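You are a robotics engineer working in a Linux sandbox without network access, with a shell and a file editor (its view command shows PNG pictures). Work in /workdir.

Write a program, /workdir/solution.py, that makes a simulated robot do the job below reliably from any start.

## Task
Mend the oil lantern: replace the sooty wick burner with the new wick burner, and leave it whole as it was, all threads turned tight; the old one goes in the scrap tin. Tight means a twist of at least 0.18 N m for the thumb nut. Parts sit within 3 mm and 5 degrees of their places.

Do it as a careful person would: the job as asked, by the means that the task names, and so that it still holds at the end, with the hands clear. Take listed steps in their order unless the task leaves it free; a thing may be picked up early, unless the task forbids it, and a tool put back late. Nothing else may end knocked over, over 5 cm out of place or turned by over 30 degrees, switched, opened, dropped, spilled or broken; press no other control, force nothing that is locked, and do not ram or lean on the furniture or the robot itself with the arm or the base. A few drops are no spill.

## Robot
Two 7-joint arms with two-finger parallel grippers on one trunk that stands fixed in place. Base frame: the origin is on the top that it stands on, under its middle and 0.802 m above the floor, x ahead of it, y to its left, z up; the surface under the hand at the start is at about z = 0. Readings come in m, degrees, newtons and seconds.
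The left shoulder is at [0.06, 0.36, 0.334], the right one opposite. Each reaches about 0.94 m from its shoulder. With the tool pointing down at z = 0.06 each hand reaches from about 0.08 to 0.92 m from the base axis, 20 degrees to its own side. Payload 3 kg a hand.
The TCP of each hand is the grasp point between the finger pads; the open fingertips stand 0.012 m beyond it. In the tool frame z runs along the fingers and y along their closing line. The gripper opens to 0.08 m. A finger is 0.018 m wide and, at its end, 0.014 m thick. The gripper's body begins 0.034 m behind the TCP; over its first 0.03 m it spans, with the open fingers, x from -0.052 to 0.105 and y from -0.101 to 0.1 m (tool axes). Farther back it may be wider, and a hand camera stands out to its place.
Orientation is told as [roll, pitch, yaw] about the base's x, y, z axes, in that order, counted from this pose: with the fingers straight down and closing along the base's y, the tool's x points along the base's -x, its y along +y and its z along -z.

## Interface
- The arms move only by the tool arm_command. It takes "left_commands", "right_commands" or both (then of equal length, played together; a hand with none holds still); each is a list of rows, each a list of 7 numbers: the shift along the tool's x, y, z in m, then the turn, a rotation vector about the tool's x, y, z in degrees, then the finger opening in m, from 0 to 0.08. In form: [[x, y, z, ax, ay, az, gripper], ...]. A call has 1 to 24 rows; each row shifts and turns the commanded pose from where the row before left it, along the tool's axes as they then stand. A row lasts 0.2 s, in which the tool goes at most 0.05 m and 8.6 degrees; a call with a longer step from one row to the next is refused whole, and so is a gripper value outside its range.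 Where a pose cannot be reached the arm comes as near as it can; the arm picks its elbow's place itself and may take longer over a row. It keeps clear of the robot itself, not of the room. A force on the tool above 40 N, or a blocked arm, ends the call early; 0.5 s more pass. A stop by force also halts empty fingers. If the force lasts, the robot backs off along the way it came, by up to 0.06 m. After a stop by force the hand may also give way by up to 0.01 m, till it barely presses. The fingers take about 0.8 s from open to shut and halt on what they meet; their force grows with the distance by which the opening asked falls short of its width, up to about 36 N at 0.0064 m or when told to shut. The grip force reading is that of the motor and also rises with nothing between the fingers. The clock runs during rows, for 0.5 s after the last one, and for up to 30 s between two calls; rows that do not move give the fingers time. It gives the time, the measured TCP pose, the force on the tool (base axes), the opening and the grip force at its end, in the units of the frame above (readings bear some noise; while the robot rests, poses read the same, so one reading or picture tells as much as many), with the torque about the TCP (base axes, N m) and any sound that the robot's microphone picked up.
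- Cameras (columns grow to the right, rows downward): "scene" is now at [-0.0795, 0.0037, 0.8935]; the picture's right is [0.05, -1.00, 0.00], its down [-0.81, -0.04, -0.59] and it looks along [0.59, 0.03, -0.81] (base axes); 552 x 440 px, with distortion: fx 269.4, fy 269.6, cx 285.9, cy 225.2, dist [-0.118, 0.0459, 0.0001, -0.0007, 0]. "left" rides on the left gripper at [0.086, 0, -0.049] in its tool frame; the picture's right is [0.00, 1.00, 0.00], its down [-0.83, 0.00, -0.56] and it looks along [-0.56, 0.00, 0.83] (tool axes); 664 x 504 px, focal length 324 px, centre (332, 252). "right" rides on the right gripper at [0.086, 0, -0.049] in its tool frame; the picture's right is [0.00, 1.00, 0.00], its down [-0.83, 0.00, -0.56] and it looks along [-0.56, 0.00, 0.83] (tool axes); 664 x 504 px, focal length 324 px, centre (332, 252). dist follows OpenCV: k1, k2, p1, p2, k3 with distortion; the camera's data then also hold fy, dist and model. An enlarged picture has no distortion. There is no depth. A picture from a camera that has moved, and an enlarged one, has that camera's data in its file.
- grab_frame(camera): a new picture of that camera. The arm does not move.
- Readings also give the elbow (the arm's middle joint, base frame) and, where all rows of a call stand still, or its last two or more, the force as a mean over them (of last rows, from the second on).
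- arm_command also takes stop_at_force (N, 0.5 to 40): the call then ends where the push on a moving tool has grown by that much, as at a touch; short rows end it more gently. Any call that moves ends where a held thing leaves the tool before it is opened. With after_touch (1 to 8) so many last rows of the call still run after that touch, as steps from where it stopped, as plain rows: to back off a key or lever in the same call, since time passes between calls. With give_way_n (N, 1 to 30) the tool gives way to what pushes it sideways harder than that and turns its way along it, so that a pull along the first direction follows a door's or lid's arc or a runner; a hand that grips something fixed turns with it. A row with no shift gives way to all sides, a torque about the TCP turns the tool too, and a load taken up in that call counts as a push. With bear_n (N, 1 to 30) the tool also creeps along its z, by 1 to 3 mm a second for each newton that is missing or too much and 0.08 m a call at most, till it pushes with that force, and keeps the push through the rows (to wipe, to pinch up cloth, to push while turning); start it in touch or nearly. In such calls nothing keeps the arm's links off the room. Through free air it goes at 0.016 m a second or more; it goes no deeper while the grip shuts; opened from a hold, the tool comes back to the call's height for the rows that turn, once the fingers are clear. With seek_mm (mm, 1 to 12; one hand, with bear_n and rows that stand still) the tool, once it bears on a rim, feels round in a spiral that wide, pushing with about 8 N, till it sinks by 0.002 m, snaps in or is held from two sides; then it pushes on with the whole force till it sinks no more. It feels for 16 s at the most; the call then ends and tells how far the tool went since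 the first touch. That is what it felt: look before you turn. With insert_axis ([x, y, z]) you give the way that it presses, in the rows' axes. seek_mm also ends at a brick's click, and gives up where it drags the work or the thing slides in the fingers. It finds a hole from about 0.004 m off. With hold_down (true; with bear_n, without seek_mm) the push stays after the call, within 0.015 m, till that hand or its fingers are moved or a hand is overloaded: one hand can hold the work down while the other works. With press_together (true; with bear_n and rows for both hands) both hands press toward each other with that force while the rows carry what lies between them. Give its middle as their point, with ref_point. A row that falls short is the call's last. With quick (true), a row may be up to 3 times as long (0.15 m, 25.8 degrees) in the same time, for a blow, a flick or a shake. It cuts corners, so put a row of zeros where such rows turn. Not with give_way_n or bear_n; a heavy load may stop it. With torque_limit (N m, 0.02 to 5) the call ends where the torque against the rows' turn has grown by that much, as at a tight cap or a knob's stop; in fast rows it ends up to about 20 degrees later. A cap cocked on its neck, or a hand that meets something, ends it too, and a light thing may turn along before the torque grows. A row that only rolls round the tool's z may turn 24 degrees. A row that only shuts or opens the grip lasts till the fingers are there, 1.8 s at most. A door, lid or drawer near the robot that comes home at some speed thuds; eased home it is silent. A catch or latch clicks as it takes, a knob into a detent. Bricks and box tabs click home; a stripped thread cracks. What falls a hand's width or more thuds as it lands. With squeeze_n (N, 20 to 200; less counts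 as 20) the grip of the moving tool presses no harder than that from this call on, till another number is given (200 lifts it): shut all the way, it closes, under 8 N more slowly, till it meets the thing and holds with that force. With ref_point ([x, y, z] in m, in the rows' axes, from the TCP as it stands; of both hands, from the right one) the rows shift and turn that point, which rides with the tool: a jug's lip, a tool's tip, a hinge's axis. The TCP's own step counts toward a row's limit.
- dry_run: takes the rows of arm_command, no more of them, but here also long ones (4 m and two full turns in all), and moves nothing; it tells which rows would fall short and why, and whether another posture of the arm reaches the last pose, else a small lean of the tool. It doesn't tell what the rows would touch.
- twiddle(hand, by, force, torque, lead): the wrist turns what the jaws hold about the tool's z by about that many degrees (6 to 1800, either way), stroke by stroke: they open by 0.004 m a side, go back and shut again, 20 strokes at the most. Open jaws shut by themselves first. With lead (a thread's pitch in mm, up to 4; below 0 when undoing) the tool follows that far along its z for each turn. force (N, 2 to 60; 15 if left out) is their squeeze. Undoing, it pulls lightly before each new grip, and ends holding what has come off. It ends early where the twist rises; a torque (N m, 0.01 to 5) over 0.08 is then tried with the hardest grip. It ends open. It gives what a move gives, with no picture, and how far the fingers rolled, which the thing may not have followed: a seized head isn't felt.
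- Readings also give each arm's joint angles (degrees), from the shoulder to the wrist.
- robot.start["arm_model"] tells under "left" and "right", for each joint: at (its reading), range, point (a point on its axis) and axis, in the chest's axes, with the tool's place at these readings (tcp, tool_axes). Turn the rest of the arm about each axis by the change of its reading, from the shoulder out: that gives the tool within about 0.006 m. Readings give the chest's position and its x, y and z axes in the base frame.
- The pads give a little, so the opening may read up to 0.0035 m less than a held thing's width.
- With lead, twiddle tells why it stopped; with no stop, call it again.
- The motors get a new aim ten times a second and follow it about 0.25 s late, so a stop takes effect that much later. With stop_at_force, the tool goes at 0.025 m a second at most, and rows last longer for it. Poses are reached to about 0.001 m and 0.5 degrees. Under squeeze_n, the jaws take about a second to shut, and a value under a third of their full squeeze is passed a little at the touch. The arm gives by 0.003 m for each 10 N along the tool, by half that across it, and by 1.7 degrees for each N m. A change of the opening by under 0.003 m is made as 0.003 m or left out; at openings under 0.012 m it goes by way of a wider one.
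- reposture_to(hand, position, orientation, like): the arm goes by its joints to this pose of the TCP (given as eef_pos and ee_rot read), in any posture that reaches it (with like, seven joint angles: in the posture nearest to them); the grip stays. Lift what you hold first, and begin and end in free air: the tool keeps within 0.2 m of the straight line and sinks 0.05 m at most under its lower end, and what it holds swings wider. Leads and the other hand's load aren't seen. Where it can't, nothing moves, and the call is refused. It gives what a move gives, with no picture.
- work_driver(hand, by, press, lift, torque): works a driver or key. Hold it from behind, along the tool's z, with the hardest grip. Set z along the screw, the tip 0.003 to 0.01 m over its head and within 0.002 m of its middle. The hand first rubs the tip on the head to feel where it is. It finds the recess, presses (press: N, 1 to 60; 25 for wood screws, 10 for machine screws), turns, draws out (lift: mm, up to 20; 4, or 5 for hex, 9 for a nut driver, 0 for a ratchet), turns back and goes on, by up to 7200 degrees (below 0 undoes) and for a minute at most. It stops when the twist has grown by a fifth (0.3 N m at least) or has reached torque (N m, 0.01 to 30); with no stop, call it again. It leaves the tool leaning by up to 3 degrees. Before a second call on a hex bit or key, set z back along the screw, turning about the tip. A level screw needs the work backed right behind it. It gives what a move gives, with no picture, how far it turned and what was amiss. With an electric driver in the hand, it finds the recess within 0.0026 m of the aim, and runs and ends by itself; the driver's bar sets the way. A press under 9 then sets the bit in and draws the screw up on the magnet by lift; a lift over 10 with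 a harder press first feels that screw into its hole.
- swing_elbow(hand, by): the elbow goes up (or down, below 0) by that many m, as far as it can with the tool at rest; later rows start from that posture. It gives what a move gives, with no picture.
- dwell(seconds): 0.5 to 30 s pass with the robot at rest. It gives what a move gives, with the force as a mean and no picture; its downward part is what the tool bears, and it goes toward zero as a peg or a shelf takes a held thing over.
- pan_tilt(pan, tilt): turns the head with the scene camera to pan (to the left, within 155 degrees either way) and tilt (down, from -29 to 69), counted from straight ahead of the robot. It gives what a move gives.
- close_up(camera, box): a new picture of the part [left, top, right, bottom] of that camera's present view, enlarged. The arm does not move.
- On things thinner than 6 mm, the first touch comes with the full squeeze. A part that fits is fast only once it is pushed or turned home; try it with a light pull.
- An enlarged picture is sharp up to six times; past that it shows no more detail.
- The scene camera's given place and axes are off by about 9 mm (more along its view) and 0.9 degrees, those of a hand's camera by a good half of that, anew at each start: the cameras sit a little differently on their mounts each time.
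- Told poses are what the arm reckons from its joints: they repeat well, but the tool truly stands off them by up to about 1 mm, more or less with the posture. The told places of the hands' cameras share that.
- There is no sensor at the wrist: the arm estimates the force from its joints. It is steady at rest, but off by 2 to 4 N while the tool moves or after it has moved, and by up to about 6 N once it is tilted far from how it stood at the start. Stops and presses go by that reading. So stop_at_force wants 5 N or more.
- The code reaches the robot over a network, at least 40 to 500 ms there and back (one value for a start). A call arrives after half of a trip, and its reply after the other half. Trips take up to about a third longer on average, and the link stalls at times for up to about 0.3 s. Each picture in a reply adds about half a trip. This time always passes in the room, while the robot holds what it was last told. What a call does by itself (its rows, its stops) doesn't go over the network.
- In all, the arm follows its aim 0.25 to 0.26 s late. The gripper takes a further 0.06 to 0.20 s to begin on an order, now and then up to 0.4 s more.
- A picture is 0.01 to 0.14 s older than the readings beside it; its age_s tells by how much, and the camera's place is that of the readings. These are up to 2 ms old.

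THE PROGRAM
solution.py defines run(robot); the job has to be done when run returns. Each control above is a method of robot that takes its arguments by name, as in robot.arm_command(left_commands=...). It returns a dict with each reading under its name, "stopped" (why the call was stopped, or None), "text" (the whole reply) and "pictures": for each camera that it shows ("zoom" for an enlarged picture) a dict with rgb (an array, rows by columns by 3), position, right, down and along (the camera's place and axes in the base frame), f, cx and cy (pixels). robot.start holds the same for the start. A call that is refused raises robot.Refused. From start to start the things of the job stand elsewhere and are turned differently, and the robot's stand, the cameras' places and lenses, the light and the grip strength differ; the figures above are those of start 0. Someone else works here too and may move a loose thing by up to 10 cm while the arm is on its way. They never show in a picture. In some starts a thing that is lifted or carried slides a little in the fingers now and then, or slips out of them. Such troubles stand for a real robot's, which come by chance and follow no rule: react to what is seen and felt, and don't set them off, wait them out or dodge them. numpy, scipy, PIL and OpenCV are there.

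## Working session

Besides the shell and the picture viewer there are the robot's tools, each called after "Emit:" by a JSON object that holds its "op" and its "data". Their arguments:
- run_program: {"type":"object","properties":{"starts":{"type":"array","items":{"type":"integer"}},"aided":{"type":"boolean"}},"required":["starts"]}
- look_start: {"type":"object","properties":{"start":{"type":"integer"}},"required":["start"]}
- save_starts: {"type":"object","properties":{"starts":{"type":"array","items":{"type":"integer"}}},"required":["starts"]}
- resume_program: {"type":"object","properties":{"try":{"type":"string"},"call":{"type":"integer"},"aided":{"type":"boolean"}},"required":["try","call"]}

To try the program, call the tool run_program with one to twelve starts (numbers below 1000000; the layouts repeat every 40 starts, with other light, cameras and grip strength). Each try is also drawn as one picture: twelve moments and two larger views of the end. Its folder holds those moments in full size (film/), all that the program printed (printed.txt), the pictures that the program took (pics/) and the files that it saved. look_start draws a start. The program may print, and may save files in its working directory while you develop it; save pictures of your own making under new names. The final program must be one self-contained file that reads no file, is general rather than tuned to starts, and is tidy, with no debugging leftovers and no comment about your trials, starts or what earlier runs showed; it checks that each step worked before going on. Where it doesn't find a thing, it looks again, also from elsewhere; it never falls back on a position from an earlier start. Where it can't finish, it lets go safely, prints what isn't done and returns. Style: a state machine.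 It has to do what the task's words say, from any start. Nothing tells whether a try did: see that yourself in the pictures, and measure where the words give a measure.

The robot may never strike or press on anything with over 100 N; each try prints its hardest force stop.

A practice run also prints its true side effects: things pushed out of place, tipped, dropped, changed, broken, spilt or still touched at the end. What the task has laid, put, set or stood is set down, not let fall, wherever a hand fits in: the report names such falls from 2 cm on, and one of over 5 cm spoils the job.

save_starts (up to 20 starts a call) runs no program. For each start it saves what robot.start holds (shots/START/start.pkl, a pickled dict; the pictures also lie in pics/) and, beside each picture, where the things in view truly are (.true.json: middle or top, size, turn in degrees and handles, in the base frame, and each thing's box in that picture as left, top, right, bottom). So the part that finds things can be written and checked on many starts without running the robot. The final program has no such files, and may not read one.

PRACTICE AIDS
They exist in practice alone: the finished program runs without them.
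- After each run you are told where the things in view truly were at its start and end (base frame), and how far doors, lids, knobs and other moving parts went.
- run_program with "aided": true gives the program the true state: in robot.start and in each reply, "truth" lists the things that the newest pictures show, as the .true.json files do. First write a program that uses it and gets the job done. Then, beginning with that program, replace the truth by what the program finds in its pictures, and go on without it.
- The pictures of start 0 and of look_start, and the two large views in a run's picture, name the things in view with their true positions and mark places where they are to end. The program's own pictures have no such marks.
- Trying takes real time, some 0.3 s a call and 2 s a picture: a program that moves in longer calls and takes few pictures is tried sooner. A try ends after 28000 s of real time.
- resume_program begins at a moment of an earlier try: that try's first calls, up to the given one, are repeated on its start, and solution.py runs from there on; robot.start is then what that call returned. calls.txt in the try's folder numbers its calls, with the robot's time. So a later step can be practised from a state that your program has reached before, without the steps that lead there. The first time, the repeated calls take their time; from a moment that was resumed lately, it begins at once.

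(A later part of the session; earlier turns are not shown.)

```bash
cd /workdir; sed -n 1200,1530p dev/core.py; cat dev/hook.py dev/inj.py dev/lg.sh dev/mk.sh dev/ex.sh
```

```text
        """
        before, twists, widths = yaw_of(self.bench.lantern), [], [self.pinch(nut)]
        self.hand.row_to(raised(self.hand.aim, -0.0025))
        for _ in range(9):
            twists.append(self.twist() - idle)
            widths.append(self.hand.width)
            if max(twists) > 0.75 * TIGHT:
                self.see_lantern(self.look())
                holds = widths[-1] - min(widths) > 0.0005 or turn_between(before, yaw_of(self.bench.lantern)) < -2.5
                if holds and max(twists) > TIGHT:
                    return True
        return False

    # ---- states of the job

    def survey(self):
        bench = self.bench
        Hand(self.robot, "left").move(stance(IDLE_PLACE))
        self.travel(stance(SURVEY_PLACES[0]))
        self.mount, self.grey = np.eye(4), grey_of(self.robot.grab_frame(camera="right")["pictures"]["right"])
        self.overview = self.look_over_table()
        guesses = [stance((x, y, LEVEL), yaw) for x in (0.52, 0.62, 0.72) for y in ticks(0.2, 0.1) - 0.15 for yaw in ticks(12, 3)]
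        board = locate(self.overview, BOARD, guesses, lattice(ticks(0.05, 0.01), ticks(0.05, 0.01)), TURNING, blur=5)
        bench.board = board.pose
        view = self.overview[self.visits[State.SURVEY] % len(self.overview)]
        lantern = search([view], bench.lantern_shape(), bench.all_over(), np.arange(-20, 160, 15), blur=5)
        if board.quality < 0.1 or lantern.quality < 0.25:
            raise Setback("cannot find the lantern on the board")
        bench.lantern = lantern.pose
        return State.CALIBRATE

    def calibrate(self):
        """Finds where the camera really sits on the hand, from views of the lantern all round."""
        bench, shape, views = self.bench, self.bench.lantern_shape(), []
        for yaw, aside, height in ((-20, 0.06, 0.29), (40, -0.06, 0.29), (110, 0.06, 0.27), (190, -0.05, 0.27),
                                   (160, 0, 0.23), (85, 0, 0.23), (10, 0, 0.23)):
            self.travel(bench.leaning(np.r_[bench.lantern[:2, 3] + aside * unit(yaw + 90), height], yaw))
            views.append(self.look())
            if len(views) == 1:
                bench.lantern = search(views, shape, [bench.lantern[:3, 3]], yaw_of(bench.lantern) + ticks(10, 5)).pose
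        seen = fit(views, shape, bench.lantern, TURNING, (30, 30, 20, 15, 10, 6, 4, 3, 2, 2), (0.01,) * 3 + (1,) * 3)
        if seen.quality < 0.7:
            raise Setback("the views of the lantern do not agree")
        bench.lantern, self.mount = seen.pose, inv(views[0].told) @ views[0].camera
        self.first_yaw = yaw_of(seen.pose)
        self.overview += views
        return State.TAKE_STOCK

    def take_stock(self):
        """Finds the tin, the new burner and the bare parts of the board, and allots the parking spots."""
        bench, views = self.bench, self.overview
        for view in views:
            view.camera = view.told @ self.mount
        bench.board = fit(views[:len(SURVEY_PLACES)], BOARD, bench.board, TURNING, (12, 8, 4, 2)).pose
        cells = carry(bench.board, lattice(*(ticks(half - 0.015, 0.005) for half in BOARD_HALF)))
        bare = np.zeros(len(cells), bool)
        for view in views:
            pixels = view.pixels(cells)
            bare |= view.shows(pixels) & (sample(view.cue("grey"), pixels[:, None])[:, 0] > 0.7)
            for part in bench.lantern_shape():
                view.screen(carry(bench.lantern, part.points))
        tin = search(views, TIN, bench.all_over(), np.arange(0, 180, 15), blur=5)
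        if tin.quality < 0.3:
            raise Setback("cannot find the scrap tin")
        new = search(views, NEW_BURNER.shape, bench.all_over())
        bench.tin, bench.new.pose, bench.new.astray = tin.pose, new.pose, new.quality < NEW_BURNER.sure
        if not bench.new.astray:
            bare |= norm(cells - new.pose[:3, 3], axis=1) < NEW_BURNER.radius + 0.006
        bench.clutter = cells[~bare, :2]
        for thing in (bench.chimney, bench.hood, *bench.nuts):
            thing.spot = bench.free_spot(thing)
        return State.NEXT_TASK

    def next_task(self):
        if not self.tasks:
            return State.FIND_LANTERN if self.lantern_lost else State.INSPECT
        thing, goal = self.tasks[0]
        if not self.held and self.hand.gap != thing.kind.gap:
            self.hand.grip(thing.kind.gap)
        self.rise(0.01)
        self.unwind()
        if self.lantern_lost:
            return State.FIND_LANTERN
        if self.held:
            return State.STAND_UP if thing.astray and goal is not State.SCRAP else goal
        if thing.astray:
            return State.HUNT
        if not thing.fitted:
            return State.PICK_UP
        if thing.kind is NUT:
            return State.SCREW_DOWN if goal is State.FIT else State.UNSCREW
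        return self.task_done() if goal is State.FIT else State.TAKE_OFF

    def unscrew(self):
        """Runs a nut up its stud, and some strokes on to be sure. One that is at the top already is only lifted."""
        nut, goal = self.tasks[0]
        self.hover_at_seat(nut, -STROKE / 2)
        spare = None
        for _ in range(24):
            pose = self.centre_on(nut, -STROKE / 2)
            at_top = nut.rise > THREAD_LENGTH - 0.0007
            spare = 4 * (not at_top) if spare is None else spare - at_top
            if spare <= 0 and self.comes_free(nut, pose):
                self.go(raised(self.hand.aim, 0.01), 0.002, stop_at_force=12)
                self.rise(0.01)
                return goal
            for _ in range(2):
                self.stroke(nut, STROKE)
        raise Setback(f"the {nut.name} does not come loose")

    def take_off(self):
        thing, goal = self.tasks[0]
        yaw = self.hover_at_seat(thing)
        seat = self.bench.seat_of(thing)
        self.take(thing, seat, stance(seat[:3, 3] + (0, 0, thing.kind.grip), yaw))
        return goal

    def pick_up(self):
        bench, (thing, goal) = self.bench, self.tasks[0]
        self.see_standing(thing, self.look_at(thing.pose[:3, 3], bench.pick_yaw(thing)))
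        if not bench.stands_free(thing):
            return State.RETRIEVE
        yaw = bench.pick_yaw(thing)
        self.travel(stance(thing.pose[:3, 3] + (0, 0, thing.kind.height + 0.035), yaw))
        if self.see_standing(thing, self.look()) > 0.008:
            raise Setback(f"the {thing.name} has been moved")
        self.take(thing, thing.pose, stance(thing.pose[:3, 3] + (0, 0, thing.kind.grip), yaw))
        return goal

    def park(self):
        thing = self.held
        thing.spot = self.bench.free_spot(thing)
        self.set_down(self.holding_at(rigid(thing.spot), self.bench.best_yaw(thing.spot, thing)), LEVEL)
        self.see_standing(thing, self.look())
        return self.task_done()

    def scrap(self):
        bench, old = self.bench, self.held
        places = bench.tin[:3, 3] + lattice(ticks(0.1, 0.1), ticks(0.1, 0.1))
        views = [self.look_at(bench.tin[:3, 3], bench.bearing(bench.tin[:3, 3]))]
        if self.visits[State.SCRAP] > 1:
            views, places = views + self.look_over_table(), bench.all_over()
        seen = search(views, TIN, places, np.arange(0, 180, 15), blur=5)
        if seen.quality < 0.3:
            raise Setback("cannot find the scrap tin")
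        bench.tin = seen.pose
        yaw = bench.best_yaw(bench.tin[:3, 3], old, [yaw_of(bench.tin) + 90])
        self.set_down(bench.leaning(bench.tin[:3, 3], yaw), LEVEL + TIN_FLOOR)
        if old.astray:
            return State.HUNT
        self.see_standing(old, self.look())
        return self.task_done() if bench.is_in_tin(old) else State.HUNT

    def fit(self):
        thing, bench = self.held, self.bench
        is_nut, lead_in = thing.kind is NUT, thing.kind.lead_in
        thing.rise = THREAD_LENGTH * is_nut
        yaw = self.hover_at_seat(thing, STROKE / 2 * is_nut)
        target = self.holding_at(bench.seat_of(thing), yaw)
        self.go(raised(target, self.hand.aim[2, 3] - target[2, 3]))
        self.go(raised(target, lead_in + 0.012), 0.005, stop_at_force=8)
        if not (self.dip_in(target) if thing is bench.chimney else self.feel_in(target, lead_in)):
            thing.astray = self.visits[State.FIT] % 2 == 0  # every other time, it is taken afresh
            raise Setback(f"the {thing.name} does not go into its place")
        thing.fitted = True
        if is_nut:
            axis = (self.hand.aim @ self.grasp)[:3, 3]
            for _ in range(12):
                self.hand.row_to(rigid(axis, (0, 0, -STROKE / 12)) @ rigid(-axis) @ self.hand.aim)
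            self.hand.send()
            self.open_fingers()
            self.roll_back(yaw)
            return State.SCREW_DOWN
        self.let_go()
        if thing is not bench.chimney:  # the glass does not show against the base; the hood's seating proves it
            self.see_seated(thing, [self.look()])
        return self.task_done()

    def screw_down(self):
        nut = self.tasks[0].thing
        if norm(self.hand.aim[:3, 3] - self.bench.seat_of(nut)[:3, 3]) > 0.025:
            self.hover_at_seat(nut, STROKE / 2)
        rises = []
        while len(rises) < 5 or rises[-5] - rises[-1] > 0.0008:
            self.centre_on(nut, STROKE / 2)
            rises.append(nut.rise)
            if nut.rise < 0.001:
                return State.TIGHTEN
            for _ in range(2):
                self.stroke(nut, -STROKE, torque_limit=0.35)
        if nut.rise < 0.002:
            return State.TIGHTEN
        print(f"The {nut.name} does not run down its thread, so it is started again.")
        return State.UNSCREW

    def tighten(self):
        nut, start = self.tasks[0].thing, yaw_of(self.hand.aim)
        idle = np.mean([self.twist() for _ in range(9)])
        self.roll_back(start)
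        for _ in range(10):
            tight = self.turn_till_tight(nut, idle)
            self.hand.grip(NUT.gap)
            self.roll_back(start)
            self.centre_on(nut, STROKE / 2)
            if tight and nut.rise < 0.002:
                self.rise(0.01)
                nut.rise = 0.0
                return self.task_done()
        raise Setback(f"the {nut.name} does not tighten")

    def inspect(self):
        bench = self.bench
        views = self.look_around(bench.lantern[:3, 3])
        self.see_lantern(views[1])
        for thing in (bench.hood, *bench.nuts):
            self.tasks.append(Task(thing, State.FIT))
            if abs(self.see_seated(thing, views) - bench.lantern @ thing.seat)[:3, 3].max() > 0.003:
                raise Setback(f"the {thing.name} does not sit in its place")
            self.tasks.pop()
        if abs(turn_between(self.first_yaw, yaw_of(bench.lantern))) > 15:
            return State.TURN_BACK
        print("The lantern is mended.")
        return State.WITHDRAW

    def withdraw(self):
        """Sets down what the hand still holds, and takes the hand out of the way."""
        self.unwind()
        if self.held:
            spot = self.bench.free_spot(self.held)
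            self.set_down(stance(spot, self.bench.best_yaw(spot, self.held)), LEVEL)
        if self.hand.gap == 0:
            self.hand.grip(min(self.hand.width + 0.012, FULLY_OPEN))
        self.travel(stance(SURVEY_PLACES[0]))
        return State.DONE

    # ---- states for putting things right

    def find_lantern(self):
        """Seeks the lantern all over the board. Unless the nuts show otherwise, it has turned by the lesser way."""
        bench, shape = self.bench, self.bench.lantern_shape()
        rough = search(self.look_over_table(), shape, bench.all_over(), yaw_of(bench.lantern) + ticks(90, 15), blur=5).pose
        views = self.look_around(rough[:3, 3])
        same, opposite = (fit(views, shape, rough @ stance((0, 0, 0), turn), TURNING) for turn in (0, 180))
        seen = opposite if opposite.quality > same.quality + 0.04 else same
        if seen.quality < 0.3:
            raise Setback("cannot find the lantern")
        bench.lantern, self.lantern_lost = seen.pose, False
        return State.NEXT_TASK

    def hunt(self):
        """Looks for a stray thing around its last place, then all over the table, and sees how it lies."""
        bench, (thing, goal), kind = self.bench, self.tasks[0], self.tasks[0].thing.kind
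        thing.astray, place, turn = True, np.r_[thing.pose[:2, 3], LEVEL], -15 * (self.visits[State.HUNT] % 3)
        self.unwind()
        views = self.look_around(place, turn)
        seen = self.see_fallen(thing, views, place + lattice((-0.05, 0.05), (-0.05, 0.05)), range(0, 181, 30))
        if seen.quality < kind.plain:
            lead = self.see_fallen(thing, views + self.look_over_table(), bench.all_over(0.1) - (0, 0, LEVEL / 2), (0, 90))
            middle = points_of(kind.shape, lead.pose).mean(0)
            place = np.r_[middle[:2], LEVEL]
            there = self.see_fallen(thing, self.look_around(place, turn), [place, place - (0, 0, LEVEL)], range(0, 181, 30))
            seen = max(seen, there, key=lambda sighting: sighting.quality)
            if there.quality < kind.plain:
                self.doubtful = [*self.doubtful[-3:], middle]
            if seen.quality < max(0.7 * kind.plain, kind.sure):
                raise Setback(f"cannot find the {thing.name}")
        thing.pose = seen.pose
        if bench.is_seated(thing):
            thing.fitted, thing.astray = True, False
            thing.rise = max(thing.pose[2, 3] - (bench.lantern @ thing.seat)[2, 3], 0) * (thing.kind is NUT)
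            return State.NEXT_TASK
        if goal is State.SCRAP and bench.is_in_tin(thing):
            return self.task_done()
        if not bench.stands_free(thing):
            return State.RETRIEVE
        thing.pose, thing.astray = stance((*thing.pose[:2, 3], LEVEL), yaw_of(thing.pose)), False
        return self.task_done() if goal is State.PARK else State.PICK_UP

    def retrieve(self):
        thing = self.tasks[0].thing
        thing.astray = True
        target = self.bench.way_to_take(thing)
        if target is None:
            return State.SHOVE
        self.travel(raised(target @ rigid((0, 0, 0.05)), 0.03))
        self.go(target @ rigid((0, 0, 0.05)), 0.005, stop_at_force=8)
        self.take(thing, thing.pose, target)
        return State.NEXT_TASK

    def shove(self):
        thing = self.tasks[0].thing
        start, end = self.bench.way_to_shove(thing)
        self.hand.grip(0.0)
        self.travel(raised(start, 0.06))
        self.go(start, 0.005, stop_at_force=8)
        if self.hand.move(end, 0.004, stop_at_force=10):
            self.bench.blocked.append(end)
        thing.pose = end @ inv(start) @ thing.pose
        self.go(start, 0.01)
        self.rise()
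        return State.NEXT_TASK

    def stand_up(self):
        self.set_down(self.bench.way_to_stand(self.held, self.grasp), LEVEL)
        return State.HUNT

    def turn_back(self):
        """Turns the whole lantern back by its knob, after the work on the nuts has dragged it round."""
        bench, turn = self.bench, turn_between(yaw_of(self.bench.lantern), self.first_yaw)
        knob = stance(bench.seat_of(bench.hood)[:3, 3] + (0, 0, HOOD.grip), bench.seat_yaw(bench.nuts[0]))
        self.hand.grip(HOOD.gap)
        self.travel(raised(knob, 0.04))
        self.go(knob, 0.005, stop_at_force=8)
        self.pinch(bench.hood)
        self.hand.roll(np.clip(turn, -40, 40), 2)
        self.hand.send()
        self.hand.grip(HOOD.gap)
        return State.FIND_LANTERN

    def give_up(self):
        for thing, goal in self.tasks:
            print(f"Not done: {goal.name.lower()} the {thing.name}.")
        if not self.tasks:
            print("Not done: the lantern did not pass the last look.")
        return State.WITHDRAW


def run(robot):
    Job(robot).run()


# ======== dev hooks ========
import pickle as _pk, time as _tm, traceback as _tb
np.set_printoptions(precision=4, suppress=True, linewidth=220)
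_LOG = open('log.txt', 'w')
_S = dict(n=0, truth=None, recs=[], t=0.0)
def _log(*a): print(*a, file=_LOG, flush=True)
_print = print
def print(*a, **k):
    _print(*a, **k)
    if 'file' not in k: _print('!!!!', *a, file=_LOG, flush=True)
def _fmt(p): return f"({p[0,3]*1000:.1f},{p[1,3]*1000:.1f},{p[2,3]*1000:.1f}) y{angles(p)[0]:.1f} p{angles(p)[1]:.1f} r{angles(p)[2]:.1f}"
_SH = {'lantern base': 'L', 'new wick burner': 'new', 'glass chimney': 'ch', 'lantern hood': 'hd', 'thumb nut': 'n', 'sooty wick burner': 'old', 'scrap tin': 'tin'}
class _Proxy:
    def __init__(s, r): s._r = r; s.start = r.start; s.Refused = r.Refused; s.last = {}
    def __getattr__(s, name):
        f = getattr(s._r, name)
        def call(**k):
            rep = f(**k); _S['n'] += 1
            if name in ('grab_frame', 'close_up'):
                for p in rep['pictures'].values(): p['n'] = _S['n']
                if 'truth' in rep:
                    _log(f"#{_S['n']} T", ' '.join(f"{_SH[t['name']]}({t['centre'][0]*1000:.0f},{t['centre'][1]*1000:.0f},{t['foot_top_z'][0]*1000:.0f} y{t['yaw']:.0f}{' t%d' % t['tilt'] if t['tilt'] else ''})" for t in rep['truth'] if t['name'] in _SH and 'centre' in t))
                else: _log(f"#{_S['n']} pic")
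            else:
                _S['t'] = rep['time_s']
                if name != 'arm_command': _log(f"#{_S['n']} {name} {k} J{rep['right_joint angles']} {rep['right_eef_pos']} {rep['right_ee_rot']} {rep['stopped']}")
            return rep
        return call
_vi = View.__init__
def _view_init(s, picture, hand, mount, grey):
    _vi(s, picture, hand, mount, grey); s.n = picture.get('n', 0); s.grey = grey; s.off = np.array(picture['position']) - s.told[:3, 3]
View.__init__ = _view_init
_send = Hand.send
def _send2(s, **o):
    aim = s.aim.copy(); n = len(s.rows); r = _send(s, **o); rep = s.reply
    extra = ' | '.join(l for l in rep['text'].split('\n') if not l.startswith(('chest', 'head', 'left', 'right', 'time', 'stops so far')))
    _log(f"#{_S['n']} {rep['time_s']:.0f}s {s.side[0]} {n}r {_fmt(aim)} e{np.round((s.pose-aim)[:3,3]*1000,1)} {np.round(angles(s.pose)-angles(aim),1)} F{s.reading('ft_force')} Tz{s.reading('wrist_torque')[2]} w{s.reading('width')*1000:.1f}/{s.gap*1000:.0f} J{','.join('%.0f' % j for j in s.reading('joint angles'))} {' '.join(f'{k[:4]}{v}' for k, v in o.items())} {extra.replace('(right hand)', '')[:110]}")
    return r
Hand.send = _send2
_depth = [0]
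def _wrapfit(f, name):
    def g(views, shape, *a, **k):
        _depth[0] += 1; t0 = _tm.process_time()
        try: r = f(views, shape, *a, **k)
        finally: _depth[0] -= 1
        if not _depth[0]:
            who = _tb.extract_stack()[-2].name; extra = f' tilt{tilt_of(r.pose):.0f} head{heading_of(r.pose[:3,2]):.0f} mid{np.round(points_of(shape, r.pose).mean(0)*1000)}' if who == 'see_fallen' else ''
            _log(f"    [{len(_S['recs'])}] {who}.{name} {[v.n for v in views]} {_fmt(r.pose)} q{r.quality:.2f} {_tm.process_time()-t0:.1f}s{extra}")
            _S['recs'].append(dict(who=who, name=name, views=[dict(n=v.n, camera=v.camera, told=v.told, hand=v.hand, off=v.off, grey=v.grey, screens=[h.corners for h in v.screens]) for v in views], shape=[tuple(p) for p in shape], args=a, kw={x: y for x, y in k.items() if x != 'credible'}, pose=r.pose, q=r.quality))
        return r
    return g
fit = _wrapfit(fit, 'fit'); locate = _wrapfit(locate, 'locate'); search = _wrapfit(search, 'search')
_RESUME = None; _SNAPS = {}
def _snap(s, name):
    import copy
    pick = lambda o: {k: v for k, v in vars(o).items() if isinstance(v, (np.ndarray, float, int)) or k in ('offsets', 'doubtful')}
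    th = s.bench.things
    _SNAPS[_S['n']] = copy.deepcopy(dict(state=name, job=pick(s), bench=pick(s.bench), things=[{k: v for k, v in vars(t).items() if k != 'kind'} for t in th],
        tasks=[(th.index(t), g.name) for t, g in s.tasks], held=th.index(s.held) if s.held else None, aim=s.hand.aim, gap=s.hand.gap))
def _restore(s):
    global _RESUME
    d, _RESUME = _RESUME, None
    th = s.bench.things
    vars(s).update(d['job']); vars(s.bench).update(d['bench'])
    for t, v in zip(th, d['things']): vars(t).update(v)
    s.tasks = [Task(th[i], State[g]) for i, g in d['tasks']]
    s.held = None if d['held'] is None else th[d['held']]
    s.hand.aim, s.hand.gap = d['aim'], d['gap']
    return _first(s, State[d['state'].upper()])
def _first(s, state): return state
def _wrapstate(name):
    f = getattr(Job, name)
    def g(s):
        _log(f"== {name.upper()} {s.tasks[0].thing.name if s.tasks else ''} t={_S['t']:.0f} call {_S['n']}")
        if name == 'survey' and _RESUME: return _restore(s)
        _snap(s, name)
        r = f(s)
        if name == 'calibrate': _log('mount', _fmt(s.mount))
        if name == 'take_stock': _log('spots', [t.spot for t in s.bench.things], 'clutter', len(s.bench.clutter))
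        return r
    setattr(Job, name, g)
for _st in State:
    if _st is not State.DONE: _wrapstate(_st.name.lower())
_sh = Job.see_held
def _sh2(s, *a, **k):
    r = _sh(s, *a, **k); _log('      grasp', _fmt(s.grasp)); return r
Job.see_held = _sh2
def run(robot):
    try: Job(_Proxy(robot)).run()
    except Exception:
        _log(_tb.format_exc()); raise
    finally: _pk.dump(_S['recs'], open('recs.pkl', 'wb')); _pk.dump(_SNAPS, open('snaps.pkl', 'wb'))

# ======== test drops ========
_PLAN = None
def _plan(s):
    rng = np.random.default_rng(int(abs(s.robot.start['right_eef_pos'][0]) * 1e4) + _SEED)
    picks = rng.choice(_TASKS, _COUNT, replace=False)
    return {int(10 - k): (rng.uniform(*_NEAR), rng.random() < _TUMBLE, rng.choice([-1, 1]) * rng.uniform(15, 30)) for k in picks}
_go = Job.go
def _go2(s, target, pace=0.04, **o):
    """drops the held thing where its way passes a given distance from the lantern"""
    global _PLAN
    if _PLAN is None: _PLAN = _plan(s); _log('plan', _PLAN)
    far = norm((target - s.hand.aim)[:2, 3]) > 0.1
    if s.held and far and len(s.tasks) in _PLAN:
        near, tumble, pitch = _PLAN[len(s.tasks)]
        a, b = coordinates(s.hand.aim), coordinates(target)
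        cs = a + np.linspace(0, 1, 200)[:, None] * (b - a); miss = abs(norm(cs[:, :2] - s.bench.lantern[:2, 3], axis=1) - near)
        if miss.min() < 0.055:
            _PLAN.pop(len(s.tasks)); c = cs[miss.argmin()]
            _go(s, stance(c[:3], *c[3:]))
            if tumble and s.held: s.hand.move(stance(c[:3] + (0, 0, 0.02), c[3], pitch)); s.check_grip()
            s.hand.grip(min(s.held.kind.gap + 0.01, 0.08)); s.hand.grip(0.0)
            if tumble: s.hand.move(stance(c[:3] + (0, 0, 0.02), *c[3:]))
            _log('TESTDROP', s.held.name, tumble, near)
            s.check_grip()
    return _go(s, target, pace, **o)
Job.go = _go2
_SEED, _COUNT, _TASKS, _NEAR, _TUMBLE = 1, 3, [0, 1, 2, 4, 5, 7, 8, 9], (0.06, 0.11), 0.6
#!/bin/bash
# lg.sh run 'state regex' nlines [occurrence] [truth filter]
f=$(ls -d /workdir/runs/$1*|head -1)/log.txt
n=$(grep -nE "$2" $f | sed -n "${4:-1}p" | cut -d: -f1)
sed -n "$((n-${6:-0})),$((n+$3))p" $f | python3 -c "
import sys,re
keep='${5:-}'.split(',')
for l in sys.stdin:
    l=l.rstrip()
    m=re.match(r'(#\d+ T) (.*)',l)
    if m and keep!=['']: l=m[1]+' '+' '.join(x for x in re.findall(r'\w+\(.*?\)',m[2]) if x.split('(')[0] in keep)
    l=re.sub(r'the force on the tool changed.*','force',l).replace('stopped in ','').replace(' p0.0 r0.0','').replace(' p-0.0 r0.0','').replace(' p0.0 r-0.0','').replace(' p-0.0 r-0.0','')
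    print(re.sub(r'(?<=[\[ ]) +','',l)[:190])
"
#!/bin/sh
cd /workdir/dev && cat core.py hook.py > ../solution.py && python3 -m py_compile ../solution.py && echo built
#!/bin/sh
cd /workdir/dev && cat core.py hook.py $1 > ../solution.py && python3 -m py_compile ../solution.py && echo built
```

```bash
cd /workdir/dev; ls ../runs | tail -12; N=40 python3 rc.py 040_start58 | cut -c1-220 | head -90
```

```text
039_start48
039_start49
039_start50
039_start51
040_start51
040_start52
040_start53
040_start54
040_start55
040_start56
040_start57
040_start58
--- 040_start58
PARK: the second thumb nut slipped out of the fingers #228 at [553, -429, 80]
    [81] q0.79 4.5s tilt1 head-56 mid[ 553. -429. 18.] T n(714,-396,10 y52) n(554,-429,10 y71)
TESTDROP hood True 0.0711687393707674
PARK: the hood slipped out of the fingers #248 at [576, -110, 239]
    [84] q0.92 16.7s tilt154 head68 mid[ 509. -147. 25.] T hd(509,-149,-7 y172 t154)
   RETRIEVE@255
   SHOVE@255
    [86] q0.75 10.8s tilt109 head78 mid[ 515. -196. 30.] T hd(514,-201,-1 y168 t110)
   RETRIEVE@271
   STAND_UP@278
STAND_UP: the hood slipped out of the fingers #279 at [537, -234, 219]
    [88] q0.42 10.1s tilt109 head-115 mid[ 614. -228. 31.] T hd(641,-234,-1 y-25 t110)
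    [90] q0.80 25.4s tilt109 head-115 mid[ 639. -239. 30.] T hd(641,-234,-1 y-25 t110)
    [92] q0.78 8.9s tilt110 head-115 mid[ 639. -239. 30.] T hd(641,-234,-1 y-25 t110)
   RETRIEVE@299
   STAND_UP@306
    [94] q0.78 12.2s tilt109 head-153 mid[ 603. -250. 30.] T hd(608,-247,-1 y-63 t110)
   RETRIEVE@319
   STAND_UP@326
    [96] q0.77 11.5s tilt109 head-153 mid[ 603. -249. 30.] T hd(609,-246,-1 y-63 t110)
   RETRIEVE@339
   STAND_UP@346
    [98] q0.93 11.4s tilt0 head174 mid[ 522. -295. 35.] T hd(523,-295,10 y-97)
TAKE_OFF: the sooty burner slipped out of the fingers #382 at [599, -42, 147]
    [103] q0.81 5.6s tilt119 head46 mid[617. -22. 72.] T old(617,-22,44 y143 t119)
   RETRIEVE@390
   SHOVE@390
    [105] q0.89 4.7s tilt118 head38 mid[628. -23. 72.] T old(628,-23,44 y135 t118)
   RETRIEVE@406
   SHOVE@406
   #412 SHOVE  J46,43,-18,98,18,42,91 stop10 heard: thud, thud, thud, thud
    [107] q0.11 4.2s tilt135 head-13 mid[644. -25. 176.] T old(2275,-539,-802 y120)
    [109] q0.29 8.4s tilt89 head-120 mid[779. 254. 25.] T old(2275,-539,-802 y120)
HUNT: the hand was stopped on its way #439 at [469, -331, 419]
    [111] q0.15 4.6s tilt117 head-122 mid[636. -31. 172.] T old(2275,-539,-802 y120)
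    [113] q0.31 9.5s tilt83 head-150 mid[785. 253. 17.] T old(2275,-539,-802 y120)
HUNT: the hand was stopped on its way #461 at [470, -330, 420]
    [115] q0.13 7.0s tilt2 head-135 mid[631. -28. 180.] T old(2275,-539,-802 y120)
    [117] q0.19 11.7s tilt103 head-93 mid[780. 145. 12.] T old(2275,-539,-802 y120)
    [119] q0.22 2.9s tilt38 head-142 mid[810. 181. 37.] T old(2275,-539,-802 y120)
```

```bash
cd /workdir/dev; ./lg.sh 040_start58 '== SHOVE' 26 1 L,old 14
```

```text
TESTDROP hood True 0.0711687393707674
!!!! PARK: the hood slipped out of the fingers
== NEXT_TASK hood t=539 call 248
#249 540s r 2r (576.2,-109.6,239.1) y6.8 p0.0 r-0.1 e[-0.1 0. 0. ] [0. -0.1 0. ] F[-2.2 -1. -1. ] Tz-0.06 w52.2/52 J25,10,1,120,-0,50,19
== HUNT hood t=540 call 249
#250 544s r 13r (544.9,-57.9,203.0) y-59.1 e[-0.4 -0.1 -0.2] [0.2 -0.1 0.2] F[-2.2 -0.6 -0.3] Tz-0.09 w52.2/52 J34,13,-2,122,1,45,90
#251 T L(599,-41,10 y97) old(599,-42,50 y97)
#252 550s r 19r (537.9,-156.0,203.0) y50.9 e[0. -0.4 -0.7] [0.1 -0.1 0.3] F[-1.8 -1.7 -1.9] Tz-0.14 w52.2/52 J19,6,4,132,-0,42,-28
#253 T L(599,-41,10 y97) old(599,-42,50 y97)
#254 555s r 19r (632.4,-129.0,203.0) y160.9 e[-0. 0.4 0.4] [0.1 0.1 0.1] F[-2. -1.6 -1.3] Tz-0.03 w52.2/52 J11,21,12,111,-6,49,-135
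#255 T L(599,-41,10 y97) old(599,-42,50 y97)
 [83] see_fallen.fit [251, 253, 255] (599.1,-42.1,150.4) y97.0 q0.02 0.0s tilt0 head0 mid[599. -42. 175.]
 [84] see_fallen.locate [251, 253, 255] (505.5,-156.8,47.1) y171.4 p6.3 r154.8 q0.92 16.7s tilt154 head68 mid[509. -147. 25.]
== RETRIEVE hood t=555 call 255
== SHOVE hood t=555 call 255
#256 578s r 2r (632.4,-128.8,203.2) y161.0 p0.1 r0.1 e[-0. 0.3 0.2] [0. 0. 0.] F[-2.2 -1.8 -1.3] Tz-0.04 w0.0/0 J11,21,12,111,-6,49,-135
#257 582s r 18r (555.7,-91.0,203.1) y57.7 e[-0.2 -0.1 -0.3] [0.1 -0.1 0.2] F[-2.4 -2.2 -1.1] Tz-0.14 w0.0/0 J25,12,3,123,-1,45,-29
#258 587s r 18r (478.9,-53.2,203.0) y-45.6 e[-0.2 0.4 -0.4] [0. 0. -0.2] F[-1.1 -1. -1.3] Tz-0.1 w0.0/0 J37,6,-1,132,0,42,82
#259 589s r 7r (478.9,-53.2,107.1) y-45.6 e[0.4 0.1 -0.1] [0. 0. -0.2] F[-1.6 -1.3 -1.7] Tz0.04 w0.0/0 J40,18,-3,134,2,29,80
#260 593s r 16r (478.9,-53.2,47.1) y-45.6 e[0.5 -0. 0.1] [0. 0. -0.1] F[-1.4 -1.7 -1.4] Tz-0.05 w0.0/0 J39,26,-2,132,3,22,80 stop8
#261 598s r 19r (493.6,-109.9,47.2) y-45.6 e[-0.1 -0.2 0.3] [0.2 -0.5 0.3] F[-3.9 -1.8 0. ] Tz0.01 w0.0/0 J34,24,-3,136,3,19,73 stop10
#262 603s r 19r (508.0,-166.6,47.1) y-45.6 e[0. -0.4 0.4] [0.1 -0. -0.2] F[-2.1 -0.2 -1.3] Tz-0.02 w0.0/0 J27,23,-3,138,4,19,66 stop10
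#263 607s r 16r (478.9,-53.2,47.2) y-45.6 e[0.5 -0.1 -0.1] [0. 0. 0.] F[-1. -1.7 -1.7] Tz-0.09 w0.0/0 J39,26,-3,132,3,22,80
#264 609s r 8r (479.2,-53.2,203.0) y-45.6 e[-0.2 -0.7 0.3] [0. 0. 0.] F[-1.2 -1.6 -0.6] Tz-0.13 w0.0/0 J40,6,-4,132,0,42,81
== NEXT_TASK hood t=609 call 264
#265 611s r 2r (479.1,-53.6,203.2) y-45.6 e[0. -0.2 -0.1] [0. 0. 0.] F[-1.2 -1.6 -0.6] Tz-0.13 w52.5/52 J40,6,-4,132,1,42,81
== HUNT hood t=611 call 265
#266 614s r 10r (533.7,-210.1,203.0) y-89.3 e[-0.5 -0.4 -0.4] [-0.1 0.3 0. ] F[-2. -1.4 -1.6] Tz-0.05 w52.5/52 J31,2,-13,137,1,41,106
#267 T L(599,-41,10 y97) old(599,-42,50 y97)
#268 619s r 19r (478.4,-291.4,203.0) y20.7 e[-0.7 -0.4 -0.7] [-0.1 -0.1 0.2] F[-3.1 -1.6 -0.7] Tz0.04 w52.5/52 J28,-10,-19,150,-5,38,-8
#269 T L(599,-41,10 y97) old(599,-42,50 y97)
#270 625s r 19r (573.7,-315.7,203.0) y130.7 e[-0.5 0.1 -0.7] [-0. -0.1 0.2] F[-2.1 -1.7 -1.1] Tz-0.07 w52.5/52 J27,6,-22,133,3,42,-128
#271 T L(599,-41,10 y97) old(599,-42,50 y97)
 [85] see_fallen.fit [267, 269, 271] (598.8,-41.8,151.2) y97.0 q0.00 0.0s tilt0 head0 mid[599. -42. 176.]
 [86] see_fallen.locate [267, 269, 271] (509.7,-218.6,38.5) y167.5 p-0.0 r109.4 q0.75 10.8s tilt109 head78 mid[515. -196. 30.]
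== RETRIEVE hood t=625 call 271
#272 640s r 12r (518.2,-180.6,203.0) y77.5 p15.0 r-0.0 e[0. 0.3 -0.2] [0.2 0.2 0. ] F[-1.9 -1.2 -1.4] Tz-0.18 w52.5/52 J40,6,-15,131,-13,54,-44
#273 642s r 7r (518.1,-180.6,107.6) y77.5 p15.0 r-0.0 e[0.5 0. -0.1] [-0. -0.2 -0.3] F[-1.5 -1.7 -0.7] Tz-0.02 w52.5/52 J43,18,-19,133,-10,40,-45
#274 645s r 10r (518.1,-180.6,77.6) y77.5 p15.0 r0.0 e[0.4 0.1 0.3] [-0. -0.2 -0.3] F[-1.7 -1.9 -0.7] Tz-0.03 w52.5/52 J42,22,-18,132,-9,36,-45 stop8
#275 649s r 15r (515.4,-193.2,29.3) y77.5 p15.0 r-0.0 e[-0.3 -0.3 0. ] [-0.4 -0.2 -0.1] F[-3.4 -0.6 -0.8] Tz0.07 w52.5/52 J42,29,-18,132,-6,29,-46 stop8
#276 650s r 2r (515.2,-193.4,29.3) y77.3 p14.9 r-0.1 e[0.4 -0.1 0.2] [-0.1 0. 0.5] F[-3.6 -0.5 -1.2] Tz0.07 w37.1/0 J41,29,-18,132,-6,30,-47 sque200
```

```bash
cd /workdir/dev; ./lg.sh 040_start58 '== TAKE_OFF sooty' 62 1 L,old 0 | cut -c1-170
```

```text
== TAKE_OFF sooty burner t=1033 call 375
#376 1036s r 11r (598.6,-42.0,203.0) y62.3 e[-0.7 -0.2 0.5] [0. -0.1 0.2] F[-1.9 -1.3 -1.8] Tz-0.14 w47.0/48 J29,21,2,109,-1,49,-31
#377 T L(599,-41,10 y97) old(599,-42,50 y97)
 [101] see_lantern.fit [377] (598.7,-41.7,10.0) y97.3 q0.83 0.0s
#378 1041s r 17r (598.4,-41.9,138.4) y62.3 p-0.0 r0.1 e[-0.2 -0.3 1. ] [-0. -0.2 0.1] F[-2.6 -0.8 -0.2] Tz-0.05 w47.0/48 J28,27,2,111,-1,42,-31 stop8
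#379 1046s r 18r (598.6,-41.7,73.5) y62.4 e[-0. 0.1 0. ] [-0.1 -0.2 0.2] F[-1.2 -1. -0.8] Tz-0.05 w47.0/48 J30,35,0,110,0,35,-32 stop8
#380 1048s r 2r (598.6,-41.7,73.5) y62.3 p-0.1 r0.1 e[-0.2 -0. 0. ] [0.1 0.3 -0.1] F[-1. -0.9 -1.1] Tz-0.1 w31.0/0 J30,35,0,110,-0,36,-32 sque200
#381 1050s r 11r (598.6,-41.7,93.5) y62.3 p-0.1 r0.1 e[-0.2 -0.2 -0.6] [0.1 0.3 -0.1] F[-1.5 -0.6 -2.3] Tz-0.13 w31.0/0 J30,33,0,110,-0,38,-32 stop10
#382 1053s r 17r (598.5,-41.8,214.5) y62.4 e[0.2 -0. -67.7] [0. 0.1 -0. ] F[-1.5 -1.3 -1.6] Tz-0.08 w0.9/0 J30,27,1,110,-1,43,-31 row 8 : the held thing left the tool; th
!!!! TAKE_OFF: the sooty burner slipped out of the fingers
== NEXT_TASK sooty burner t=1053 call 382
#383 1055s r 2r (598.7,-41.8,146.8) y62.4 p0.1 r0.0 e[0. 0.1 0.1] [0. 0.1 0. ] F[-1.5 -1.1 -1.6] Tz-0.06 w47.6/48 J30,27,1,110,-1,43,-31
#384 1058s r 10r (598.7,-41.8,203.0) y62.4 p0.1 r0.0 e[-0.3 -0.2 -0.3] [0. 0.1 0. ] F[-1.2 -0.6 -1.4] Tz-0.09 w47.6/48 J30,22,1,109,-1,50,-31
== HUNT sooty burner t=1058 call 384
#385 1062s r 20r (564.1,7.1,203.0) y-54.4 e[0.3 -0.1 -0.1] [-0.2 -0.1 0. ] F[-1.4 -1.7 -1.7] Tz-0.08 w47.6/48 J48,22,-13,110,6,49,87
#386 T L(599,-41,10 y97) old(617,-22,44 y143 t119)
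#387 1068s r 19r (565.0,-91.2,203.0) y55.6 e[0.4 -0. -0.1] [0. -0.2 -0.1] F[-1.3 -1.6 -1.6] Tz-0.1 w47.6/48 J28,13,-0,122,0,45,-28
#388 T L(599,-41,10 y97) old(617,-22,44 y143 t119)
#389 1073s r 19r (657.1,-56.7,203.0) y165.6 e[-0.3 -0. -0.5] [0.1 -0.2 -0. ] F[-2.2 -1.1 -1.2] Tz-0.02 w47.6/48 J16,29,13,98,-8,54,-134
#390 T L(599,-41,10 y97) old(617,-22,44 y143 t119)
 [102] see_fallen.fit [386, 388, 390] (602.4,-37.3,53.0) y97.3 q0.08 0.1s tilt0 head0 mid[602. -37. 76.]
 [103] see_fallen.locate [386, 388, 390] (603.8,-36.4,82.8) y140.4 p7.4 r119.7 q0.81 5.6s tilt119 head46 mid[617. -22. 72.]
== RETRIEVE sooty burner t=1073 call 390
== SHOVE sooty burner t=1073 call 390
#391 1088s r 2r (657.0,-56.7,202.8) y165.6 p-0.1 r0.0 e[-0.3 -0. -0.3] [0.1 -0.1 -0. ] F[-2.2 -1. -1.2] Tz-0.02 w0.0/0 J16,29,13,98,-7,54,-134
#392 1092s r 14r (557.9,-28.5,203.0) y96.1 p-15.0 r0.0 e[0.1 0.3 -0.2] [0.1 0. -0. ] F[-1. -2. -1.3] Tz0.02 w0.0/0 J20,16,12,121,17,39,-78
#393 1094s r 6r (557.9,-28.4,133.3) y96.2 p-15.0 r-0.0 e[-0.1 -0.2 0.4] [0. 0. 0.] F[-1. -1. -1.2] Tz-0.05 w0.0/0 J22,23,10,121,19,31,-81
#394 1098s r 17r (557.8,-28.4,73.3) y96.2 p-15.0 r-0.0 e[-0. -0.1 0.2] [0. 0. 0.] F[-1.8 0.1 -0.7] Tz0.0 w0.0/0 J22,31,11,120,20,24,-83 stop8
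#395 1102s r 22r (627.6,-20.9,73.3) y96.1 p-15.0 r0.0 e[-42. -3.3 0.2] [0.2 0. -0.1] F[0. 0.4 -1.3] Tz0.02 w0.0/0 J21,34,10,114,18,27,-82 stop10 row 11 : force
#396 1105s r 12r (557.9,-28.5,73.3) y96.1 p-15.0 r0.0 e[-41.7 -4.7 -0.5] [0.1 0. -0. ] F[-1.1 -0.4 -2.3] Tz0.03 w0.0/0 J21,27,14,128,21,20,-83
#397 1108s r 9r (557.8,-28.4,73.3) y96.1 p-15.0 r0.0 e[-0.3 0.2 0.2] [0.1 -0. -0. ] F[-1.2 -1.2 -1.3] Tz0.02 w0.0/0 J20,31,12,120,18,24,-82
#398 1110s r 8r (557.7,-28.3,203.0) y96.2 p-15.0 r0.0 e[-0.2 0. 0.4] [0. -0. -0.] F[-2. -1.2 -2.2] Tz-0.05 w0.0/0 J20,16,12,121,17,39,-78
== NEXT_TASK sooty burner t=1110 call 398
#399 1112s r 2r (557.6,-28.3,203.2) y96.2 p-15.0 r0.0 e[-0.1 0.1 -0.1] [0. -0. -0.] F[-2.1 -1.1 -2.4] Tz-0.04 w47.6/48 J20,16,12,121,17,39,-78
== HUNT sooty burner t=1112 call 399
#400 1116s r 16r (606.1,-0.2,203.1) y12.3 p-7.5 r0.0 e[0.1 -0.1 0.2] [-0.1 0.1 -0.1] F[-1.4 -1.5 -1.1] Tz-0.01 w47.6/48 J43,24,-10,108,2,42,21
#401 1120s r 16r (654.6,28.0,203.0) y-71.6 e[0. 0.1 -0.2] [-0.1 -0.2 0.2] F[-1. -1. -1.9] Tz-0.07 w47.6/48 J49,38,-21,86,14,59,97
#402 T L(607,-40,10 y91) old(628,-23,44 y135 t118)
#403 1125s r 19r (626.4,-66.2,203.0) y38.4 e[0.1 -0.7 -0.3] [-0.2 -0.2 0.2] F[-0.8 -1.2 -1.2] Tz-0.02 w47.6/48 J32,24,-5,106,3,50,-13
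#404 T L(607,-40,10 y91) old(628,-23,44 y135 t118)
#405 1130s r 19r (724.6,-60.4,203.0) y148.4 e[-0.3 0.2 0.2] [0. -0.1 0.1] F[-0.6 -0.3 -1.2] Tz-0.04 w47.6/48 J16,40,11,79,-8,62,-120
#406 T L(607,-40,10 y91) old(628,-23,44 y135 t118)
 [104] see_fallen.fit [402, 404, 406] (597.2,-39.4,52.0) y97.3 q0.02 0.1s tilt0 head0 mid[597. -39. 75.]
 [105] see_fallen.locate [402, 404, 406] (612.7,-35.6,82.4) y132.4 p7.4 r118.0 q0.89 4.7s tilt118 head38 mid[628. -23. 72.]
== RETRIEVE sooty burner t=1130 call 406
== SHOVE sooty burner t=1130 call 406
#407 1146s r 2r (724.5,-60.3,203.1) y148.4 e[-0.3 0.3 0.2] [0. -0.1 0.1] F[-0.7 -0.4 -1.5] Tz-0.04 w0.0/0 J16,40,11,79,-8,62,-120
#408 1151s r 19r (648.0,-51.2,203.1) y38.4 e[-0.2 0.2 -0.1] [-0.2 -0.1 -0.1] F[-1.5 -0.9 -1.2] Tz-0.03 w0.0/0 J32,28,-5,99,3,53,-12
#409 1155s r 19r (571.5,-42.0,203.0) y-71.6 e[0. -0.3 -0.1] [-0. 0.2 -0.2] F[-1. -2.1 -1.1] Tz-0.01 w0.0/0 J52,19,-21,114,10,48,97
#410 1157s r 6r (571.5,-42.0,133.3) y-71.6 e[-0.1 -0.5 0.1] [-0. -0.1 0.1] F[-0.7 -0.4 -2.3] Tz-0.07 w0.0/0 J52,27,-21,116,14,40,94
#411 1162s r 17r (571.5,-42.0,73.4) y-71.6 e[0. 0.4 0.3] [0.1 -0. 0.1] F[-0.8 -1.2 -1.2] Tz-0.05 w0.0/0 J50,34,-18,115,18,34,92 stop8
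#412 1167s r 22r (638.1,-19.8,73.4) y-71.6 e[0.1 -0.2 -0.3] [0.2 -0.1 0.4] F[-2.7 -0.5 0.4] Tz-0.04 w0.0/0 J46,43,-18,98,18,42,91 stop10 heard: thud, thud, thud, thud
#413 1170s r 12r (571.5,-42.0,73.4) y-71.6 e[1.6 0.4 1.5] [-0. 0.3 -0.4] F[4.5 -0.3 -0.1] Tz-0.1 w0.0/0 J50,34,-18,114,18,35,92
#414 1172s r 2r (571.5,-42.0,73.3) y-71.6 e[0.6 -0.7 1.1] [-0.2 -0.2 -0.4] F[5.2 -1.1 3.2] Tz-0.08 w0.0/0 J50,34,-18,114,17,35,92
#415 1174s r 8r (571.8,-42.3,203.0) y-71.7 p-0.1 r-0.2 e[-2.9 0.1 -2. ] [-0. -0.2 0.3] F[-1. -1.1 -2.4] Tz0.01 w0.0/0 J54,19,-23,115,10,47,97
#416 1175s r 2r (571.8,-42.4,203.0) y-71.7 p-0.1 r-0.2 e[0.5 0.4 0.2] [0.1 -0. -0.2] F[-1.2 -1.5 -0.9] Tz-0.07 w0.0/0 J53,20,-23,114,10,49,97
== NEXT_TASK sooty burner t=1175 call 416
#417 1177s r 2r (572.1,-42.2,203.1) y-71.6 p-0.1 r-0.3 e[0.2 0.1 0.1] [0. -0. -0.1] F[-1.2 -1.4 -0.9] Tz-0.08 w47.6/48 J53,20,-23,114,10,49,97
== HUNT sooty burner t=1177 call 417
#418 1180s r 9r (633.8,25.8,203.0) y-40.8 e[-0. 0. 0.3] [-0.1 -0.1 -0. ] F[-1.8 -1.5 -2. ] Tz-0.1 w47.6/48 J46,33,-15,92,10,56,69
#419 T L(596,-41,10 y52) old(2275,-539,-802 y120)
#420 1185s r 19r (658.0,-69.5,203.0) y69.2 e[0.1 0.3 -0.4] [0.3 -0.1 -0.1] F[-1.3 -0.6 -1.2] Tz-0.05 w47.6/48 J25,28,1,99,-0,53,-43
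#421 T L(596,-41,10 y52) old(2275,-539,-802 y120)
```

```bash
cd /workdir/dev; ./lg.sh 040_start58 'HUNT: the hand was stopped' 3 1 L,old 12 | cut -c1-190
```

```text
#430 T L(596,-41,10 y52) old(2275,-539,-802 y120)
 [108] see_fallen.fit [419, 421, 423, 426, 428, 430] (600.8,-40.1,53.6) y97.3 q0.06 0.1s tilt0 head0 mid[601. -40. 76.]
 [109] see_fallen.locate [419, 421, 423, 426, 428, 430] (790.4,273.3,24.6) y-30.1 p-0.0 r89.2 q0.29 8.4s tilt89 head-120 mid[779. 254. 25.]
#431 1225s r 21r (727.3,253.4,203.0) y-31.8 p-8.8 r28.8 e[-4.1 -8.5 4.1] [0.5 0.2 -0.4] F[-0.8 -0.1 -2.4] Tz-0.09 w47.6/48 J44,77,-6,23,7,51,70
#432 1226s r 2r (727.3,253.4,203.0) y-31.8 p-8.8 r28.8 e[-4.4 -7.6 4. ] [0.5 0.2 -0.4] F[-0.6 -0.2 -2.4] Tz-0.01 w47.6/48 J44,75,-6,26,7,50,70
#433 1227s r 2r (727.3,253.4,203.0) y-31.8 p-8.8 r28.8 e[-4.5 -7.8 2.8] [0.5 0.2 -0.4] F[-0.9 -0.2 -2.2] Tz0.04 w47.6/48 J44,75,-6,26,7,49,70
#434 1228s r 2r (727.3,253.4,203.0) y-31.8 p-8.8 r28.8 e[-4.4 -7.1 1.9] [-0.1 0.2 -0.3] F[-1.6 0.1 -2.3] Tz-0.02 w47.6/48 J44,75,-6,26,7,49,71
#435 1229s r 2r (727.3,253.4,203.0) y-31.8 p-8.8 r28.8 e[-4.5 -7.1 1.9] [-0. 0.2 -0.3] F[-1.5 0. -2.5] Tz0.01 w47.6/48 J44,75,-6,26,7,49,71
#436 1237s r 21r (659.6,102.2,258.7) y-23.8 p-6.5 r21.4 e[0.3 0.6 -0.2] [0.1 -0. 0.1] F[-0.8 -0.4 -1.4] Tz-0.02 w47.6/48 J32,31,5,92,4,35,56 stop20
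#437 1245s r 21r (596.4,-41.7,312.3) y-15.8 p-4.3 r14.3 e[0.8 0.1 -0.7] [0.1 0. 0.1] F[-2. 0.3 -1. ] Tz0.01 w47.6/48 J23,8,6,115,9,44,39 stop20
#438 1253s r 21r (533.3,-185.9,366.0) y-7.9 p-2.2 r7.1 e[-0.2 -0.2 -0.5] [-0.2 -0. 0.3] F[-2.4 -0.4 -1.6] Tz-0.02 w47.6/48 J18,-12,1,128,7,58,23 stop20
#439 1261s r 21r (469.8,-330.0,420.0) y0.0 e[-0.7 -0.6 -0.6] [0.2 -0.2 0. ] F[-1.2 -0.5 -0.8] Tz-0.07 w47.6/48 J11,-27,-6,133,-3,74,7 stop20
!!!! HUNT: the hand was stopped on its way
== NEXT_TASK sooty burner t=1261 call 439
== HUNT sooty burner t=1261 call 439
#440 1265s r 16r (645.5,36.2,203.0) y-55.8 e[0.7 0.1 -0.9] [0.2 -0.2 -0.2] F[-3.2 -2. -1.4] Tz0.09 w47.6/48 J28,36,8,86,-6,58,93
```

```bash
cd /workdir/dev; cp core.py core_040.py; cat t8.py t14.py; cat rc.py
```

```text
from ov import *
import time
def load(r,call):
    S=pickle.load(open(rundir(r)+'/snaps.pkl','rb'))
    d=S[call];b=Bench(np.zeros(2));vars(b).update(d['bench'])
    for t,x in zip(b.things,d['things']): vars(t).update(x)
    return b
if __name__=='__main__':
    b=load('031_start21',283);t=time.time();h=b.way_to_take(b.new);print(coordinates(h),b.clearance(h,b.new),time.time()-t, np.sum(norm(b.clutter-(.657,-.346),axis=1)<.03))
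    for d in sorted(glob.glob('/workdir/runs/031*')):
        r=d.split('/')[-1];b=load(r,24)
        for t in b.things: t.spot=None
        out=[]
        for t in (b.chimney,b.hood,*b.nuts):
            t.spot=b.free_spot(t);out.append(b.open_cells(t)[1].max())
        # all parked
        for t in (b.chimney,b.hood,*b.nuts): t.pose=stance(t.spot);t.fitted=False
        tp=[]
        for t in (b.nuts[0],b.new,b.chimney):
            spot,yaw=b.turning_place(t);place=spot+(0,0,t.kind.grip)
            tp.append((np.round(spot[:2],2),round(yaw),[round(1000*b.clearance(stance(place,yaw,p),t)) for p in PITCHES[[0,-1]]]))
        print(r,np.round(out,3),tp)
from t8 import *
def parts(self,pose,gap,obstacles):
    pts,pl=hand_outside(gap)
    points = np.vstack([carry(pose, pts), self.forearm_points(pose)])
    aside = norm(points[:, None, :2] - obstacles[:, :2], axis=2) - obstacles[:, 3]
    above = points[:, None, 2] - obstacles[:, 2]
    local = carry(inv(self.board), points)
    inside = (AIRSPACE - abs(np.c_[local[:, 0].clip(0), local[:, 1]])).min()
    m=np.maximum(aside, 10 * above); i=np.unravel_index(m.argmin(),m.shape); yaw,pitch,_=angles(pose)
    return f"obs {m.min():.4f} {np.round(obstacles[i[1]],3)} air {inside:.3f} board {np.maximum((abs(local[:, :2]) - BOARD_HALF).max(1), 10 * local[:, 2]).min():.3f} slope {(local[:, 0] + BOARD_HALF[0] + 0.03 + 0.4 * local[:, 2]).min():.3f} reach {REACH + 0.01 - norm(carry(pose, (0, 0, WRIST))[:2] - self.shoulder):.3f} all {self.clearance(pose,gap,obstacles):.4f}"
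if __name__=='__main__':
  r=sys.argv[1]
  S=pickle.load(open(rundir(r)+'/snaps.pkl','rb'))
  for call,d in list(S.items()):
    if d['state']!='retrieve' or not int(sys.argv[2])<=call<=int(sys.argv[3]): continue
    b=load(r,call); thing=b.things[d['tasks'][0][0]]; pose=thing.pose; kind=thing.kind
    h=b.way_to_take(thing)
    place = grip_point(kind,pose)
    yaw=heading_of(-pose[:3,2]); hand=stance(place,yaw,-33); g=inv(hand)@pose
    print(call,thing.name,None if h is None else (np.round(coordinates(h),3),best_pitch(inv(h)@pose)),'want',round(yaw_of(hand)),'bearing',round(b.bearing(place)),best_pitch(g),'palm',round(points_of(kind.shape,g)[:,2].max(),4),parts(b,hand,kind.gap,b.obstacles(thing)), len(b.blocked))
# recovery digest
import sys,re,glob,os
K={'first thumb nut':'n','second thumb nut':'n','hood':'hd','chimney':'ch','sooty burner':'old','new burner':'new'}
for r in sys.argv[1:]:
  for d in sorted(glob.glob(f'/workdir/runs/{r}*')):
    L=open(d+'/log.txt').read().split('\n');T='';key='';out=[];st='';prev='';pecks=0
    for l in L:
        m=re.match(r'== (\w+) (.*) t=(\d+) call (\d+)',l)
        if m:
            if st=='FIT' and pecks>2: out.append(f'   {name}: {pecks} presses')
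            st,name=m[1],m[2];key=K.get(name,'');pecks=0
            if st in('RETRIEVE','STAND_UP','FIND_LANTERN','SHOVE'): out.append(f'   {st}@{m[4]}')
        if l.startswith('TESTDROP'): out.append(l[:50])
        if 'stop5' in l: pecks+=1
        m=re.match(r'#\d+ T (.*)',l)
        if m: T=' '.join(x for x in re.findall(r'\w+\(.*?\)',m[1]) if x.split('(')[0]==key)
        if l.startswith('!!!!') and 'mended' not in l:
            m=re.match(r'(#\d+) \S+ r \S+ \((.*?)\).*?e\[(.*?)\]',prev)
            p=[round(float(a)+float(b)) for a,b in zip(m[2].split(','),m[3].split())] if m else ''
            out.append(f'{l[5:]} {m[1] if m else ""} at {p}')
        if 'see_fallen.locate' in l: out.append('   '+re.sub(r'\s+',' ',l.split('see_fallen.locate')[0]+l[l.index(' q'):])+' T '+T)
        if 'leant' in l or 'passed its limit' in l or 'blocked' in l or 'heard' in l and 'left the tool' not in l: out.append('   '+l.split()[0]+' '+st+' '+re.sub(r'.*w\d+\.\d/\d+','',l)[:80])
        if re.match(r'#\d+ \d+s',l): prev=l
    if out: print('---',d.split('/')[-1]); print('\n'.join(out[:int(os.environ.get('N',24))]))
```

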